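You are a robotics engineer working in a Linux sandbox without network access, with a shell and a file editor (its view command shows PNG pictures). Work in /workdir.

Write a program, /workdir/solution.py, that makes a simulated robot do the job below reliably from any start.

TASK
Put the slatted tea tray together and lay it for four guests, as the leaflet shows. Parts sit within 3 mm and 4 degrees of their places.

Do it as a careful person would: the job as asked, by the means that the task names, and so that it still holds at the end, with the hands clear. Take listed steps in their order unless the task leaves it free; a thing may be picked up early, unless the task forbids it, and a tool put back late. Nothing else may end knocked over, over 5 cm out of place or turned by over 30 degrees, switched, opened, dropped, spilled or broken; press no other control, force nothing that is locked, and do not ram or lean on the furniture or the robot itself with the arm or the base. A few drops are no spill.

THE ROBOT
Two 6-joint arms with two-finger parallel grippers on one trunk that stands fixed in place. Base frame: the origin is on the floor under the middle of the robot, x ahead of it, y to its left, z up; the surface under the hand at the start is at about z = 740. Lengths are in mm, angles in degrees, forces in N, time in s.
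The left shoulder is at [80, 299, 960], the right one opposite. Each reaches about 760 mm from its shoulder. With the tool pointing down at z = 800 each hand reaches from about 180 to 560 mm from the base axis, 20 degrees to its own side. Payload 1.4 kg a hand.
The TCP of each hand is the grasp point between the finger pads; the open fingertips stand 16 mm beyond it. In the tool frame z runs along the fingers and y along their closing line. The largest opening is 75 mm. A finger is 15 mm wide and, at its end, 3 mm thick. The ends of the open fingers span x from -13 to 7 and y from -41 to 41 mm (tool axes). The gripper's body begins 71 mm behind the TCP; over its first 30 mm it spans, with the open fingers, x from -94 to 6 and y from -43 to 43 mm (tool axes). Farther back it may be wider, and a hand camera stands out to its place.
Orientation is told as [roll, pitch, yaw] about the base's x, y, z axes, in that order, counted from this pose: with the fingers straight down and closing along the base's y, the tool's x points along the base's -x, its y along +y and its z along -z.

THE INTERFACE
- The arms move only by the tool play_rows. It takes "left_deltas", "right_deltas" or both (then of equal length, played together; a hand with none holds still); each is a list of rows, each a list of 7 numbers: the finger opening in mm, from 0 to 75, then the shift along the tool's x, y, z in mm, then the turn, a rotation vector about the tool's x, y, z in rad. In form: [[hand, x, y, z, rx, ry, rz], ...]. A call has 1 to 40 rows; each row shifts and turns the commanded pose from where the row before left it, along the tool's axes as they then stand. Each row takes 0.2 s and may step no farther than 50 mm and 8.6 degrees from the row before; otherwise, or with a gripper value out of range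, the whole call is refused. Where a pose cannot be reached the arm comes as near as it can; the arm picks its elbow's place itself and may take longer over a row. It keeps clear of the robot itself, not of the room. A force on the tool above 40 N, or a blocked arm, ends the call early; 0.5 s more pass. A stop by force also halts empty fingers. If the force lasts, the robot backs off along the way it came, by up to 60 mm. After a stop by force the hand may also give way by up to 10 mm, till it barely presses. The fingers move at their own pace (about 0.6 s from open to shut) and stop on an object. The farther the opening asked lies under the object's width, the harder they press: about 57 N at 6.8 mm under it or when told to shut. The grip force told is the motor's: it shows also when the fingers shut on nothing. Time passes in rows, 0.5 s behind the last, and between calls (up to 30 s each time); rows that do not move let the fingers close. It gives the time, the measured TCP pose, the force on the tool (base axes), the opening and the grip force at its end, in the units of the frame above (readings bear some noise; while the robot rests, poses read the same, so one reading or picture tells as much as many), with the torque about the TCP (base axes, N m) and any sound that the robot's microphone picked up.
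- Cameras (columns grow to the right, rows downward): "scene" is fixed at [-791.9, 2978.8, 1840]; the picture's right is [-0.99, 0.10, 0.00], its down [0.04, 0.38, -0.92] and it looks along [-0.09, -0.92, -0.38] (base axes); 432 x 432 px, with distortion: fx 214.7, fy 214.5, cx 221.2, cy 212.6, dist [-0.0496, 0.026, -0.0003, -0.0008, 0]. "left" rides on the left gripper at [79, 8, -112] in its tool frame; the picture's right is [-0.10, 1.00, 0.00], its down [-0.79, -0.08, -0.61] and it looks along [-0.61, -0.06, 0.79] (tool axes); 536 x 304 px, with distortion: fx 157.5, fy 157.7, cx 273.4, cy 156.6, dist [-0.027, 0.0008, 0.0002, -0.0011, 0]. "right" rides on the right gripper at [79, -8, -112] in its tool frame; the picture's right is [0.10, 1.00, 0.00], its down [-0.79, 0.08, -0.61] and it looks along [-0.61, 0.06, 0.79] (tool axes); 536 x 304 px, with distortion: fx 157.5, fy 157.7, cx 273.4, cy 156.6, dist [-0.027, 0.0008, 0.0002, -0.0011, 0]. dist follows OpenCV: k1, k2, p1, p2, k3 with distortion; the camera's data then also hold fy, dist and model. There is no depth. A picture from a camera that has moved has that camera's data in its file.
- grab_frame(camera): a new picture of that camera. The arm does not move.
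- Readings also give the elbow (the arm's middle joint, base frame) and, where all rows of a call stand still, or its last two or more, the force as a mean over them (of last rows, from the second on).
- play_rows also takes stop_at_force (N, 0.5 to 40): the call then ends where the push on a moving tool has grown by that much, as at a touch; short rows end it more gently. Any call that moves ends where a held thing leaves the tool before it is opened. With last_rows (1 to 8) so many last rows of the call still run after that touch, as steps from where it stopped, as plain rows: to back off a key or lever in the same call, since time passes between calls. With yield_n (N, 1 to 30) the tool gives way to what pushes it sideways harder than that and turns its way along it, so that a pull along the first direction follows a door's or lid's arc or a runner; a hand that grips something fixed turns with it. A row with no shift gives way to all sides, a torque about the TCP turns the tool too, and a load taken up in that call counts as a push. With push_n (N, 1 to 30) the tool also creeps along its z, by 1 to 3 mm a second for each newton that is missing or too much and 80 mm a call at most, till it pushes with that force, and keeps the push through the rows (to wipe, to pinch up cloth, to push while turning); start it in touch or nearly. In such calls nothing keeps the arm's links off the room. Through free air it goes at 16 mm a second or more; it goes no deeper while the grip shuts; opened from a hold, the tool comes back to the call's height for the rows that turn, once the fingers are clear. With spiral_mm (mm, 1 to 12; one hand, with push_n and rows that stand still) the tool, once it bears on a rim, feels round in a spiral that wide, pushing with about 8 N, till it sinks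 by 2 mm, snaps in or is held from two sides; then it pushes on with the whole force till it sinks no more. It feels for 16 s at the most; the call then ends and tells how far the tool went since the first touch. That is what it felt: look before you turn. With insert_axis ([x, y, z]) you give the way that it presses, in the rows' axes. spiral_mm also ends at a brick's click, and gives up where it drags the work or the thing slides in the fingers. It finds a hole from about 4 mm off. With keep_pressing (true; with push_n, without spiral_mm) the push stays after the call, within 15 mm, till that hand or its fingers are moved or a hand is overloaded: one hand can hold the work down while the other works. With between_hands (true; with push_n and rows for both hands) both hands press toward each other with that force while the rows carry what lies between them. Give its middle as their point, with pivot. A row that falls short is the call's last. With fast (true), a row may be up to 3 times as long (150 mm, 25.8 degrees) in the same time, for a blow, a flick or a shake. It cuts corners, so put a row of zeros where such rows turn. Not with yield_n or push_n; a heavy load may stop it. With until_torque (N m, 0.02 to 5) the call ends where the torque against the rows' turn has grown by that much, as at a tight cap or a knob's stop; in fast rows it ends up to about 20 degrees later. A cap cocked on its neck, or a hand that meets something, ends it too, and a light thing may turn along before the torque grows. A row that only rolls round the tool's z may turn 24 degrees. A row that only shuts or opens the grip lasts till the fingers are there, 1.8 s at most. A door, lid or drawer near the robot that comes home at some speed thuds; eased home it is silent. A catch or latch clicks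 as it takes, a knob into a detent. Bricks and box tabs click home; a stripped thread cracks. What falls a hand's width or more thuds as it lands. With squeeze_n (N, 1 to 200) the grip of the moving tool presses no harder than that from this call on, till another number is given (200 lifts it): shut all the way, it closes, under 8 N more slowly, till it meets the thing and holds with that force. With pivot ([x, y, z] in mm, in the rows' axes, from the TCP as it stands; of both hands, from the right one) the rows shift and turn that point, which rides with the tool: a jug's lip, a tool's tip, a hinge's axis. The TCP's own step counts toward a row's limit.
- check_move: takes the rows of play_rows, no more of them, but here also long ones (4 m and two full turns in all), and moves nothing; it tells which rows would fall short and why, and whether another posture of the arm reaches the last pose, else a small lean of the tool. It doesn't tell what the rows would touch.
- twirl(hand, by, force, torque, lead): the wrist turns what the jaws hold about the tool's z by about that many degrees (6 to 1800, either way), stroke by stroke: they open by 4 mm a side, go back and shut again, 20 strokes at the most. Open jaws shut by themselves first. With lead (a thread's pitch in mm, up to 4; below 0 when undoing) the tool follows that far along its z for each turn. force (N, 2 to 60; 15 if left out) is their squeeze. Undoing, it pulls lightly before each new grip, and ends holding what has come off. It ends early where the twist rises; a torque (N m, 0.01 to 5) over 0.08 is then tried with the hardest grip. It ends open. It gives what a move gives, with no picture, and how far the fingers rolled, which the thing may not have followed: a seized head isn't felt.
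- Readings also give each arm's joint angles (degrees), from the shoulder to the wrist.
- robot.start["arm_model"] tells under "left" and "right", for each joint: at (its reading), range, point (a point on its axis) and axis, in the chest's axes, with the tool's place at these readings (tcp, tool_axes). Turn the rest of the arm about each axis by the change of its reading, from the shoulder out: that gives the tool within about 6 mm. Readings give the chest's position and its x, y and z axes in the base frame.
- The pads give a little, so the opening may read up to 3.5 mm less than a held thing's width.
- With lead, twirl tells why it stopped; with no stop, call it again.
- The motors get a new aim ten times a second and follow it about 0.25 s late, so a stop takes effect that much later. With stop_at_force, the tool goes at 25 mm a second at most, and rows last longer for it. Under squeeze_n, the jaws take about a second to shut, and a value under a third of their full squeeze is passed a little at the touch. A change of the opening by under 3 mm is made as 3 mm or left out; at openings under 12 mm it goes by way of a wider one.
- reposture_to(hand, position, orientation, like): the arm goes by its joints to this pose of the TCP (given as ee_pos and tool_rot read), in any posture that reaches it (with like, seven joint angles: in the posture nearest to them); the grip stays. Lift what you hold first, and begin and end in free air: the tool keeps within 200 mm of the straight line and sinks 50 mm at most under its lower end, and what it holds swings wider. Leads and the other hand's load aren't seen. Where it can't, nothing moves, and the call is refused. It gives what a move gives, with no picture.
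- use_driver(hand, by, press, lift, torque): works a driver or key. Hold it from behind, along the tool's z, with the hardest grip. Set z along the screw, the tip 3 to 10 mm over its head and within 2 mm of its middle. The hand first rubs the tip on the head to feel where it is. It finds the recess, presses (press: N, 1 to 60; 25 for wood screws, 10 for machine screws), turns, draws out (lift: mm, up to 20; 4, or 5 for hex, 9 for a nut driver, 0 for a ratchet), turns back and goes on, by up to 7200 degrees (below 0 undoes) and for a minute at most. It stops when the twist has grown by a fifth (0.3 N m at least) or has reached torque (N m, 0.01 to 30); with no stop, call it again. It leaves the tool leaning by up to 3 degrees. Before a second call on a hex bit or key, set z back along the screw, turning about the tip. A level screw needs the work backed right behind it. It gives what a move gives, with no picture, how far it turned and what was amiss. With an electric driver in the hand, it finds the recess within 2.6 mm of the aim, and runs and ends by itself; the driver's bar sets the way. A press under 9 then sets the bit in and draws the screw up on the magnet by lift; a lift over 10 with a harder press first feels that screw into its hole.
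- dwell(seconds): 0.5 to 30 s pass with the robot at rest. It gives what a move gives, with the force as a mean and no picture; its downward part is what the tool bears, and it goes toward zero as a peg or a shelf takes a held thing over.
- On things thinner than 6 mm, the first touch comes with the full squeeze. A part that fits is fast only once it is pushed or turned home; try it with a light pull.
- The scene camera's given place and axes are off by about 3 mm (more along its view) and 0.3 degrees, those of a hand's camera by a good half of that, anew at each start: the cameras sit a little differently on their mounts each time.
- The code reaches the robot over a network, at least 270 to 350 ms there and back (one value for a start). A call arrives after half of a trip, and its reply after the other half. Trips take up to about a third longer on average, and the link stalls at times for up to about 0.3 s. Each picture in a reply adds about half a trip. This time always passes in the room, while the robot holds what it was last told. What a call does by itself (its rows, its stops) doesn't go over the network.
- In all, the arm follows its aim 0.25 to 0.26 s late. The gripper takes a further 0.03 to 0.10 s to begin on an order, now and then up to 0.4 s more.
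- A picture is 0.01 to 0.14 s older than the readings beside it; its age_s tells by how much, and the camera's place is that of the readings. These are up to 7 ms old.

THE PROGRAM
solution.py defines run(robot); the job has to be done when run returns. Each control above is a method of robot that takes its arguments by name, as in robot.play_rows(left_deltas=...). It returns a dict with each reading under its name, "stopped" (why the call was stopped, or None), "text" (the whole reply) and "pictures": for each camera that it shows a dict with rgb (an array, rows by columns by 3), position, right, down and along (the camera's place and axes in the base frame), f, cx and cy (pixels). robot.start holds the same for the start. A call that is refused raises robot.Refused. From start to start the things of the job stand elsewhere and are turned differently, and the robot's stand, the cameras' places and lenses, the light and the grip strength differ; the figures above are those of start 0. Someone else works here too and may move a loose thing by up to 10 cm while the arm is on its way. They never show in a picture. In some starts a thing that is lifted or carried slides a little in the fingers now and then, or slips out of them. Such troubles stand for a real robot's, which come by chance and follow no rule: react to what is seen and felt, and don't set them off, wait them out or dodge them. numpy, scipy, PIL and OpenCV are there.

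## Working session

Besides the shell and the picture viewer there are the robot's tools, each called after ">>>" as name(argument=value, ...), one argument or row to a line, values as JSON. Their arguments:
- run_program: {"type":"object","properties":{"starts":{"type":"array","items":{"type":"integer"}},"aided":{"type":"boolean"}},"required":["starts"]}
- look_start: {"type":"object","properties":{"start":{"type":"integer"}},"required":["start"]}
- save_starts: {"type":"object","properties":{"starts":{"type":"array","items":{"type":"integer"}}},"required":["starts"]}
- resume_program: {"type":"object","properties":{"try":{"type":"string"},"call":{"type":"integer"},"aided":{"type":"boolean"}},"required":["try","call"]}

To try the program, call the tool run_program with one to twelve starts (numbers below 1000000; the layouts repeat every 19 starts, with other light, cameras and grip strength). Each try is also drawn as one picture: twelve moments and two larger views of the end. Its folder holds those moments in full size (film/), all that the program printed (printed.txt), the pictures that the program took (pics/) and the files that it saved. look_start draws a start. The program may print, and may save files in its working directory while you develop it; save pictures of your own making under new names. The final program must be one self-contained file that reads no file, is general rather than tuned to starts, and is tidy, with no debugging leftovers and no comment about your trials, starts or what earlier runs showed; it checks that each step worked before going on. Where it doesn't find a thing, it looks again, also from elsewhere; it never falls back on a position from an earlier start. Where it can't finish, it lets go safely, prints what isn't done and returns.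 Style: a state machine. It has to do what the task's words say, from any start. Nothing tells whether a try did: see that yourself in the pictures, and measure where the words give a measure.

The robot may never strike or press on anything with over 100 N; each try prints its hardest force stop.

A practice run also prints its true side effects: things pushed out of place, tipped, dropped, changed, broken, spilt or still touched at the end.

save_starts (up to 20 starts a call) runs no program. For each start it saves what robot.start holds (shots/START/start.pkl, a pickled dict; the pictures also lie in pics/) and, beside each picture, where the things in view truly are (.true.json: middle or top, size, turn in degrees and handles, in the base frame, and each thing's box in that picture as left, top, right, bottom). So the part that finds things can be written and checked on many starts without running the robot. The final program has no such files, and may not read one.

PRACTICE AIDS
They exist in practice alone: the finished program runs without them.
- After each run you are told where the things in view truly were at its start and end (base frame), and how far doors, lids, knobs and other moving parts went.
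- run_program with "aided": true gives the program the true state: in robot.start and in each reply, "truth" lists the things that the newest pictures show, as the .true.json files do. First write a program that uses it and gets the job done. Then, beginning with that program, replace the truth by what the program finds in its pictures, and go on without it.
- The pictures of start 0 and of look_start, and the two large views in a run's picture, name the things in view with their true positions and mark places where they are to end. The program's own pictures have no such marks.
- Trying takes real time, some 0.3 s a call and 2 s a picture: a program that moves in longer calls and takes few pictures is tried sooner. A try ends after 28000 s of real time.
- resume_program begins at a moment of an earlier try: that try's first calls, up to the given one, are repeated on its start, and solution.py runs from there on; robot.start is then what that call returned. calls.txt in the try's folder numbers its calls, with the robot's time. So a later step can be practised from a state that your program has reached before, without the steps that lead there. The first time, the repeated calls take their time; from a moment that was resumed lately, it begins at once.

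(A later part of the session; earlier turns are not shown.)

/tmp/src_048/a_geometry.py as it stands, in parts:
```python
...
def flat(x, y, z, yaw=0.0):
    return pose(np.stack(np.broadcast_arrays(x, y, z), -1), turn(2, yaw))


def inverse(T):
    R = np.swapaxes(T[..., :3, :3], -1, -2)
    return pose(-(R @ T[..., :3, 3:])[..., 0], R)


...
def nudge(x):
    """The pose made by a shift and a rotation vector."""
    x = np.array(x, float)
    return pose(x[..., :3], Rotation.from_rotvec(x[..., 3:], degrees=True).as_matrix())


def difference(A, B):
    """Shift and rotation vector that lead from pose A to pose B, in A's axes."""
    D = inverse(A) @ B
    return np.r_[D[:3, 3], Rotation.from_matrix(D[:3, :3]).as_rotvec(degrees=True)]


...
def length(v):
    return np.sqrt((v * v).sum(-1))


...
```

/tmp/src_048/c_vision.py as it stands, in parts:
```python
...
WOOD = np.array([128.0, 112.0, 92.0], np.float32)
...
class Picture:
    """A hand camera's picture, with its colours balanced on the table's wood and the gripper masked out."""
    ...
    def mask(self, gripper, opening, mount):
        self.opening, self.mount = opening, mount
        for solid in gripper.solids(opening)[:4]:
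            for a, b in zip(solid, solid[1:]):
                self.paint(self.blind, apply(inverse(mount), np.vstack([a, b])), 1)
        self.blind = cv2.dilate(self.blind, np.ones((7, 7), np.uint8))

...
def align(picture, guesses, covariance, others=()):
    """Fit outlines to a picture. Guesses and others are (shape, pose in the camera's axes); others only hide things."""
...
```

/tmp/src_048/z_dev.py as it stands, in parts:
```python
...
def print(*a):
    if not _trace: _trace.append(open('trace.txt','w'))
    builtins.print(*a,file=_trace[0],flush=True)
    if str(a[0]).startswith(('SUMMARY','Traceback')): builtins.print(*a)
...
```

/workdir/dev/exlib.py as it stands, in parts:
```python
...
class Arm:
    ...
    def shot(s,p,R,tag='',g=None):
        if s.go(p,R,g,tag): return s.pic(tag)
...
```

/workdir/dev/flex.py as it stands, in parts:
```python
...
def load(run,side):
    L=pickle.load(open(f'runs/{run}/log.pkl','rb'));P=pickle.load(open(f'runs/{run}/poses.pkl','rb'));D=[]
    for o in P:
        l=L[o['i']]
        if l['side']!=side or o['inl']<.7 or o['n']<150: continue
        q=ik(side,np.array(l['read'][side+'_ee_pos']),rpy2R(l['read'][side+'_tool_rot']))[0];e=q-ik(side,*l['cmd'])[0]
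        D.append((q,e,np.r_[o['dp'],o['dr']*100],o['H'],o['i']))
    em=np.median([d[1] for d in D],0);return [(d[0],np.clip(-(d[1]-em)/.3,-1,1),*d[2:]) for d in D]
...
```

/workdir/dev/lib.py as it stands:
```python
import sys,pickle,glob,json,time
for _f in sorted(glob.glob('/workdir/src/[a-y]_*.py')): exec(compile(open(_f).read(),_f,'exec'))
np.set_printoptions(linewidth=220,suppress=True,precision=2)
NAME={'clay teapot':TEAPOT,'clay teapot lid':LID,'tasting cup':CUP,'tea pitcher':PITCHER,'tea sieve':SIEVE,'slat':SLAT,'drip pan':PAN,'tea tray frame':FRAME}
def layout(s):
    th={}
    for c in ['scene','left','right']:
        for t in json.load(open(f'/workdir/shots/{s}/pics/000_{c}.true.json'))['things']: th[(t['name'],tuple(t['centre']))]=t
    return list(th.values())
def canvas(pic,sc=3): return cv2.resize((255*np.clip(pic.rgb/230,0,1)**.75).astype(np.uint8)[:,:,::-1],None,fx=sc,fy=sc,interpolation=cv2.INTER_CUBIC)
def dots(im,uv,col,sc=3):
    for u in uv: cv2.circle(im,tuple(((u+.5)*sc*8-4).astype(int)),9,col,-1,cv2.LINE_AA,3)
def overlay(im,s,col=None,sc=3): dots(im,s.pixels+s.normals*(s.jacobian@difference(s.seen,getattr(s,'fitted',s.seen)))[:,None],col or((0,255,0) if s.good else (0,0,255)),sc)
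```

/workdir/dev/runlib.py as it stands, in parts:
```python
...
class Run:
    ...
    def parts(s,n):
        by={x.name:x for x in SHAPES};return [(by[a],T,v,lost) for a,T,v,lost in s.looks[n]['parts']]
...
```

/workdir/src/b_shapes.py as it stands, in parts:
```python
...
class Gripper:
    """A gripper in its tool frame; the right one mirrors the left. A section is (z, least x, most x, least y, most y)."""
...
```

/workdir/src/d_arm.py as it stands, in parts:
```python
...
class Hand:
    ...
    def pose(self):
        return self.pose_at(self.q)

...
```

```bash
cd /workdir; ls runs/051_start516/pics | sort -n | tail -8; tail -14 runs/051_start516/calls.txt | cut -c1-160; cat runs/051_start516/pics/$(ls runs/051_start516/pics | sort -n | grep json | tail -1); cat dev/runlib.py; grep -n "^class Picture" -A32 src/c_vision.py; grep -n "^def align" -A12 src/c_vision.py
```

```text
1682_left.json
1682_left.png
1684_left.json
1684_left.png
1686_left.json
1686_left.png
1689_right.json
1689_right.png
1604 2397.1 s play_rows
1605 2397.5 s grab_frame
1606 2399.8 s play_rows
1607 2401.8 s play_rows
1608 2403.0 s play_rows
1609 2403.3 s grab_frame
1610 2405.2 s play_rows
1611 2405.6 s grab_frame
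1612 2410.9 s play_rows
1613 2411.2 s grab_frame
1614 2415.8 s play_rows
1615 2420.3 s play_rows
1616 2420.6 s grab_frame
1617 2425.3 s play_rows
{"position": [344.8, -75.4, 999.5], "right": [-0.6945, 0.7194, 0.0122], "down": [0.457, 0.428, 0.7798], "along": [0.5557, 0.5471, -0.626], "f": 157.5, "cx": 273.4, "cy": 156.6, "fy": 157.7, "dist": [-0.027, 0.0008, 0.0002, -0.0011, 0], "model": "radial", "age_s": 0.048}from lib import *
from PIL import Image
class Run:
    def __init__(s,name):
        s.dir=f'/workdir/runs/{name}';s.L=pickle.load(open(s.dir+'/log.pkl','rb'));s.looks={l['n']:l for l in s.L['looks'] if l['n']}
        files=sorted([f for f in glob.glob(s.dir+'/pics/*.png') if '/000_' not in f],key=lambda f:int(f.split('/')[-1].split('_')[0]));s.calls=[c for c in s.L['log'] if isinstance(c[2],dict)]
        grabs=[i+1 for i,c in enumerate(s.calls) if c[0]=='grab_frame'];s.file=dict(zip(grabs,files))
        if len(files)!=len(grabs): print('COUNT',len(files),len(grabs))
    def pic(s,n):
        l=s.looks[n];side=l['side'];shot=dict(s.calls[n-1][2]['pictures'][side]);shot['rgb']=np.array(Image.open(s.file[n]).convert('RGB'))
        p=Picture(shot,WOOD);p.mask(Gripper(1 if side=='left' else -1),l['width'],l['mount']);return p
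    def parts(s,n):
        by={x.name:x for x in SHAPES};return [(by[a],T,v,lost) for a,T,v,lost in s.looks[n]['parts']]
    def draw(s,n,sc=3,crop=None,mark=True):
        p=s.pic(n);im=canvas(p,sc);back=inverse(s.looks[n]['cam']);P=s.parts(n)
        for i,(sh,T,v,lost) in enumerate(P if mark else []):
            g=Sighting(sh,back@T);g.trace(p,[(a,inverse(back@b)) for j,(a,b,_,l) in enumerate(P) if j!=i and not l]);dots(im,g.pixels,(0,255,0) if v else (0,0,255) if lost else (255,128,0),sc)
        if crop: im=im[crop[1]*sc:crop[3]*sc,crop[0]*sc:crop[2]*sc]
        return np.ascontiguousarray(im[::-1,::-1])
def sheet(ims,cols,name='v/a.png'):
    while len(ims)%cols: ims.append(np.zeros_like(ims[0]))
    cv2.imwrite('/workdir/'+name,np.vstack([np.hstack(ims[i:i+cols]) for i in range(0,len(ims),cols)]))
if __name__=='__main__':
    R=Run(sys.argv[1]);mode=sys.argv[2];ns=[int(a) for a in sys.argv[3:]]
    ims=[R.draw(n,*((6,(213,90,333,200)) if mode[0]=='c' else (3,(150,50,400,250)) if mode[0]=='m' else (2,None) if mode[0]=='s' else (3,None)),mark=not mode.endswith('-')) for n in ns]
    for im,n in zip(ims,ns): cv2.putText(im,str(n),(5,20),0,.7,(0,255,255),2)
    sheet(ims,min(len(ims),2) if mode[0] in 'cms' else 1)
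13:class Picture:
14-    """A hand camera's picture, with its colours balanced on the table's wood and the gripper masked out."""
15-
16-    def __init__(self, shot, wood):
17-        self.focal, self.middle = np.array([shot["f"], shot["fy"]]), np.array([shot["cx"], shot["cy"]])
18-        self.distortion = np.array(shot["dist"], float)
19-        self.up = np.array([shot[axis][2] for axis in ("right", "down", "along")])
20-        rgb = shot["rgb"].astype(np.float32)
21-        self.size = np.array(rgb.shape[1::-1])
22-        soft = cv2.GaussianBlur(rgb, (0, 0), 1.0) + 2
23-        redness, coolness = chroma(soft)
24-        brown = (np.abs(redness + 0.025) < 0.07) & (np.abs(coolness + 0.4) < 0.27)
25-        self.wood = np.median(soft[brown], 0) if brown.sum() > 1500 else wood
26-        self.rgb = cv2.GaussianBlur(rgb, (0, 0), 0.6) * (WOOD / self.wood)
27-        redness, coolness = chroma(soft / self.wood)
28-        self.light = soft[..., 1] / self.wood[1]
29-        self.colours = {"red": (redness > 0.09) & (coolness < 0.45),
30-                        "yellow": (redness < -0.07) & (coolness < 0.2) & (self.light > 0.9),
31-                        "green": (redness < -0.15) & (coolness > 0.22),
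32-                        "grey": (np.abs(redness) < 0.09) & (coolness > 0.25),
33-                        "wood": (np.abs(redness) < 0.06) & (np.abs(coolness) < 0.2) & (self.light > 0.45)}
34-        self.pale = self.colours["grey"] & (self.light > 1.2)
35-        self.blind, self.opening, self.mount = np.zeros(rgb.shape[:2], np.uint8), 0.0, np.eye(4)
36-
37-    def project(self, Q):
38-        xy = Q[..., :2] / np.maximum(Q[..., 2:], 1.0)
39-        k1, k2, p1, p2, k3 = self.distortion
40-        x, y = xy[..., 0], xy[..., 1]
41-        r2 = np.minimum(x * x + y * y, 8)
42-        bend = np.stack([2 * p1 * x * y + p2 * (r2 + 2 * x * x), p1 * (r2 + 2 * y * y) + 2 * p2 * x * y], -1)
43-        return (xy * (1 + r2 * (k1 + r2 * (k2 + r2 * k3)))[..., None] + bend) * self.focal + self.middle
44-
45-    def rays(self, pixels):
190:def align(picture, guesses, covariance, others=()):
191-    """Fit outlines to a picture. Guesses and others are (shape, pose in the camera's axes); others only hide things."""
192-    n = len(guesses)
193-    x = np.zeros(6 * n)
194-
195-    def traced():
196-        sightings = [Sighting(shape, seen @ nudge(x[6 * i:6 * i + 6])) for i, (shape, seen) in enumerate(guesses)]
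197-        backs = [(s.shape, inverse(s.seen)) for s in sightings] + [(shape, inverse(seen)) for shape, seen in others]
198-        for i, s in enumerate(sightings):
199-            s.trace(picture, backs[:i] + backs[i + 1:])
200-        return sightings, np.concatenate([np.full(len(s.pixels), i) for i, s in enumerate(sightings)])
201-
202-    sightings, owner = traced()
```

```bash
cd /workdir/dev; cat > offl.py <<'EOF'
from runlib import *
import json
np.set_printoptions(precision=2,suppress=True,linewidth=200)
rng=np.random.default_rng(0)
for f in ('1682_left','1684_left','1686_left','1689_right'):
    p=f'/workdir/runs/051_start516/pics/{f}';shot=json.load(open(p+'.json'));shot['rgb']=np.array(Image.open(p+'.png').convert('RGB'))
    pic=Picture(shot,WOOD);s=1 if 'left' in f else -1
    M=pose((79,8*s,-112),Rotation.from_matrix(np.c_[(-0.1*s,1,0),(-0.79,-0.08*s,-0.61),(-0.61,-0.06*s,0.79)]).as_matrix());pic.mask(Gripper(s),75,M)
    cam=pose(shot['position'],Rotation.from_matrix(np.c_[shot['right'],shot['down'],shot['along']]).as_matrix())
    F0=inverse(cam)@flat(474,21.5,740,-135)
    loc=[(CUP,flat(62*i-93,-47,FRAME.height)) for i in range(4)]+[(TEAPOT,flat(-60,35,FRAME.height)),(PITCHER,flat(60,35,FRAME.height,180))]+[(SLAT,flat(40*i-100,0,FRAME.ledge_top)) for i in range(6)]
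    best=None
    for k in range(60):
        F=F0@nudge(rng.normal(size=6)*(12,12,8,2,2,2))
        for c in (1,0.4):
            g,=align(pic,[(FRAME,F)],np.diag(np.array([10,10,10,3,3,3.])*c)**2,[(a,F@b) for a,b in loc]);F=g.fitted
        sc=g.agreement*g.amount/(g.amount+10)
        if best is None or sc>best[0]: best=sc,F,g.agreement,g.amount
    F=best[1];parts=[(FRAME,np.eye(4))]+loc[:6];n=len(parts)
    for it in range(3):
        # common rigid motion plus each part's own shift in the plane
        A=np.zeros((6*n,6+3*n))
        for i,(sh,T) in enumerate(parts):
            A[6*i:6*i+6,:6]=np.array([difference(T,nudge(1e-3*e)@T) for e in np.eye(6)]).T*1e3
            if i: A[6*i+np.array([0,1,5]),6+3*i+np.arange(3)]=2
        gs=align(pic,[(a,F@b) for a,b in parts],A@np.diag([4]*3+[1]*3+[1]*3*n)@A.T+0.01*np.eye(6*n),[(a,F@b) for a,b in loc[6:]])
        F=gs[0].fitted;parts=[(a,inverse(F)@g.fitted) for (a,_),g in zip(parts,gs)]
    print(f,'frame',round(gs[0].agreement,2),round(gs[0].amount))
    for (a,T),(_,T0),g in zip(parts[1:],loc,gs[1:]): print('   ',a.name,(T-T0)[:3,3],round(length((T-T0)[:2,3]),2),'agree',round(g.agreement,2),round(g.amount))
EOF
python3 offl.py
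```

```text
1682_left frame 0.89 54
    cup [0.03 0.01 0.04] 0.03 agree 0.0 0
    cup [0.57 0.07 0.  ] 0.58 agree 1.0 11
    cup [-0.14  1.15 -0.08] 1.16 agree 1.0 36
    cup [-0.15  0.71 -0.06] 0.72 agree 1.0 42
    teapot [ 0.01  0.03 -0.04] 0.03 agree 0.0 0
    pitcher [-1.91  4.19 -0.1 ] 4.6 agree 0.32 119
1684_left frame 0.87 67
    cup [-0.04 -0.04  0.04] 0.05 agree 0.0 0
    cup [0.54 0.2  0.02] 0.57 agree 1.0 12
    cup [-0.24  1.31 -0.05] 1.34 agree 1.0 36
    cup [-0.57  0.73  0.02] 0.93 agree 1.0 44
    teapot [-0.   -0.01  0.07] 0.01 agree 0.0 0
    pitcher [-0.2   0.42  0.07] 0.47 agree 0.41 105
1686_left frame 1.0 101
    cup [ 0.21 -1.54  0.04] 1.55 agree 1.0 52
    cup [ 0.53 -2.1   0.  ] 2.17 agree 1.0 50
    cup [-0.56 -0.28 -0.04] 0.63 agree 1.0 48
    cup [-0.46 -0.44 -0.08] 0.64 agree 0.96 53
    teapot [-1.04 -0.94  0.11] 1.4 agree 0.73 100
    pitcher [2.06 7.6  0.04] 7.88 agree 0.48 104
1689_right frame 0.97 63
    cup [ 3.01 -0.12  0.02] 3.02 agree 0.73 31
    cup [ 2.84 -1.18  0.  ] 3.08 agree 0.8 30
    cup [0.97 0.42 0.04] 1.06 agree 0.96 49
    cup [ 0.31 -0.15  0.04] 0.34 agree 1.0 42
    teapot [-2.48 -0.28  0.05] 2.49 agree 0.55 57
    pitcher [-2.53  2.45  0.09] 3.52 agree 0.37 120
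```

```bash
cd /workdir; cmp solution.py dev/final_050.py && printf 'def run(robot):\n    pass\n' > solution.py; cat solution.py
```

```text
def run(robot):
    pass
```

>>> resume_program(
  try="051_start516",
  call=1613,
)

```text
start 516: the program ran to its end; ended at 2412 s after 0 calls; force stops 0; side effects: none; picture: runs/052_start516/film.png
truly, at the start (base frame, mm): drip pan middle [644.0, 195.0, 752.0], turned -52.0 degrees; slat middle [209.0, -121.0, 746.0], turned -52.0 degrees; slat middle [236.0, -198.0, 746.0], turned -44.0 degrees; slat middle [342.0, -176.0, 746.0], turned -47.0 degrees; slat middle [354.0, -240.0, 746.0], turned -49.0 degrees; slat middle [423.0, -276.0, 746.0], turned -47.0 degrees; slat middle [465.0, -411.0, 746.0], turned 32.0 degrees; clay teapot middle [802.0, 307.0, 768.0], turned 14.0 degrees; clay teapot lid middle [694.0, 362.0, 754.0], turned 7.0 degrees; tea pitcher middle [413.0, -466.0, 773.0], turned -47.0 degrees; tea sieve middle [253.0, -379.0, 753.0], turned 44.0 degrees; tasting cup middle [699.0, 1.0, 756.0], turned 34.0 degrees; tasting cup middle [635.0, -73.0, 756.0], turned -37.0 degrees; tasting cup middle [593.0, -151.0, 756.0], turned -35.0 degrees; tasting cup middle [531.0, -193.0, 756.0], turned -120.0 degrees; tea tray frame middle [474.0, 21.0, 764.0], turned -135.0 degrees
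truly, at the end (base frame, mm): drip pan middle [474.0, 21.0, 760.0], turned -135.0 degrees; slat middle [402.0, -50.0, 782.0], turned -135.0 degrees; slat middle [544.0, 90.0, 782.0], turned 45.0 degrees; slat middle [517.0, 63.0, 782.0], turned 45.0 degrees; slat middle [488.0, 35.0, 782.0], turned 45.0 degrees; slat middle [459.0, 7.0, 782.0], turned 45.0 degrees; slat middle [431.0, -21.0, 782.0], turned -135.0 degrees; clay teapot middle [540.0, 38.0, 816.0], turned -135.0 degrees; clay teapot lid middle [540.0, 39.0, 851.0], turned -14.0 degrees; tea pitcher middle [456.0, -47.0, 821.0], turned 46.0 degrees; tea sieve middle [456.0, -47.0, 853.0], turned 136.0 degrees; tasting cup middle [374.0, -13.0, 804.0], turned 97.0 degrees; tasting cup middle [418.0, 31.0, 804.0], turned 38.0 degrees; tasting cup middle [460.0, 75.0, 804.0], turned 18.0 degrees; tasting cup middle [505.0, 119.0, 804.0], turned -77.0 degrees; tea tray frame middle [473.0, 21.0, 764.0], turned -135.0 degrees
```

```bash
cd /workdir; cp dev/final_050.py solution.py; wc -l solution.py; cmp solution.py runs/051_start516/solution.py && echo "restored: same file as the one tried"
```

```text
2318 solution.py
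restored: same file as the one tried
```

```bash
cd /workdir; cmp solution.py runs/050_start500/solution.py && cmp solution.py runs/051_start535/solution.py && echo "same as in both batches"; head -22 solution.py; grep -nE "open\(|pickle|truth|imread|imwrite|np\.load|\bdev\b|DEBUG|TODO" solution.py; grep -n "print(" solution.py; tail -3 solution.py; for d in runs/050_* runs/051_*; do echo "$(basename $d) slips $(grep -cE 'left the (tool|fingers)' $d/printed.txt) other: $(grep -vE 'left the (tool|fingers)' $d/printed.txt | tr '\n' '|')"; done
```

```text
same as in both batches
"""Put the slatted tea tray together and lay it for four guests.

The hand cameras keep a model of the table up to date by fitting the parts' outlines to each picture; the same fit
calibrates the arms. A planner picks arm and grasp for each part, and a state machine works through the leaflet.
Lengths are in mm, angles in degrees, poses are 4 x 4 matrices in the base frame.
"""
from itertools import permutations, product
from typing import NamedTuple

import cv2
import numpy as np
from scipy.spatial.transform import Rotation

TABLE = 740.0
UP = np.array([0.0, 0.0, 1.0])


# ---------------------------------------------------------------------------------------------------------- geometry

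def turn(axis, degrees):
    """Rotation matrices about a coordinate axis."""
    angle = np.radians(degrees)
1925:                print(f"{state.__name__}: {trouble}")
1929:        print("Not done: " + ", ".join(undone) if undone else "The tray is laid.")
2210:            print(f"no way to take the {part.shape.name} to its place")

def run(robot):
    Job(robot).run()
050_start500 slips 2 other: The tray is laid.|
050_start501 slips 0 other: grasp: the slat is not where it was|The tray is laid.|
050_start502 slips 0 other: The tray is laid.|
050_start503 slips 0 other: The tray is laid.|
050_start504 slips 0 other: The tray is laid.|
050_start505 slips 1 other: The tray is laid.|
050_start506 slips 0 other: The tray is laid.|
050_start507 slips 0 other: The tray is laid.|
050_start508 slips 0 other: grasp: the slat is not where it was|The tray is laid.|
050_start509 slips 0 other: The tray is laid.|
050_start510 slips 1 other: The tray is laid.|
050_start511 slips 0 other: The tray is laid.|
051_start512 slips 0 other: The tray is laid.|
051_start513 slips 1 other: The tray is laid.|
051_start514 slips 2 other: The tray is laid.|
051_start515 slips 0 other: The tray is laid.|
051_start516 slips 1 other: The tray is laid.|
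051_start517 slips 2 other: The tray is laid.|
051_start518 slips 0 other: The tray is laid.|
051_start519 slips 0 other: The tray is laid.|
051_start520 slips 0 other: grasp: the slat is not where it was|The tray is laid.|
051_start521 slips 1 other: The tray is laid.|
051_start522 slips 0 other: The tray is laid.|
051_start535 slips 0 other: The tray is laid.|
```

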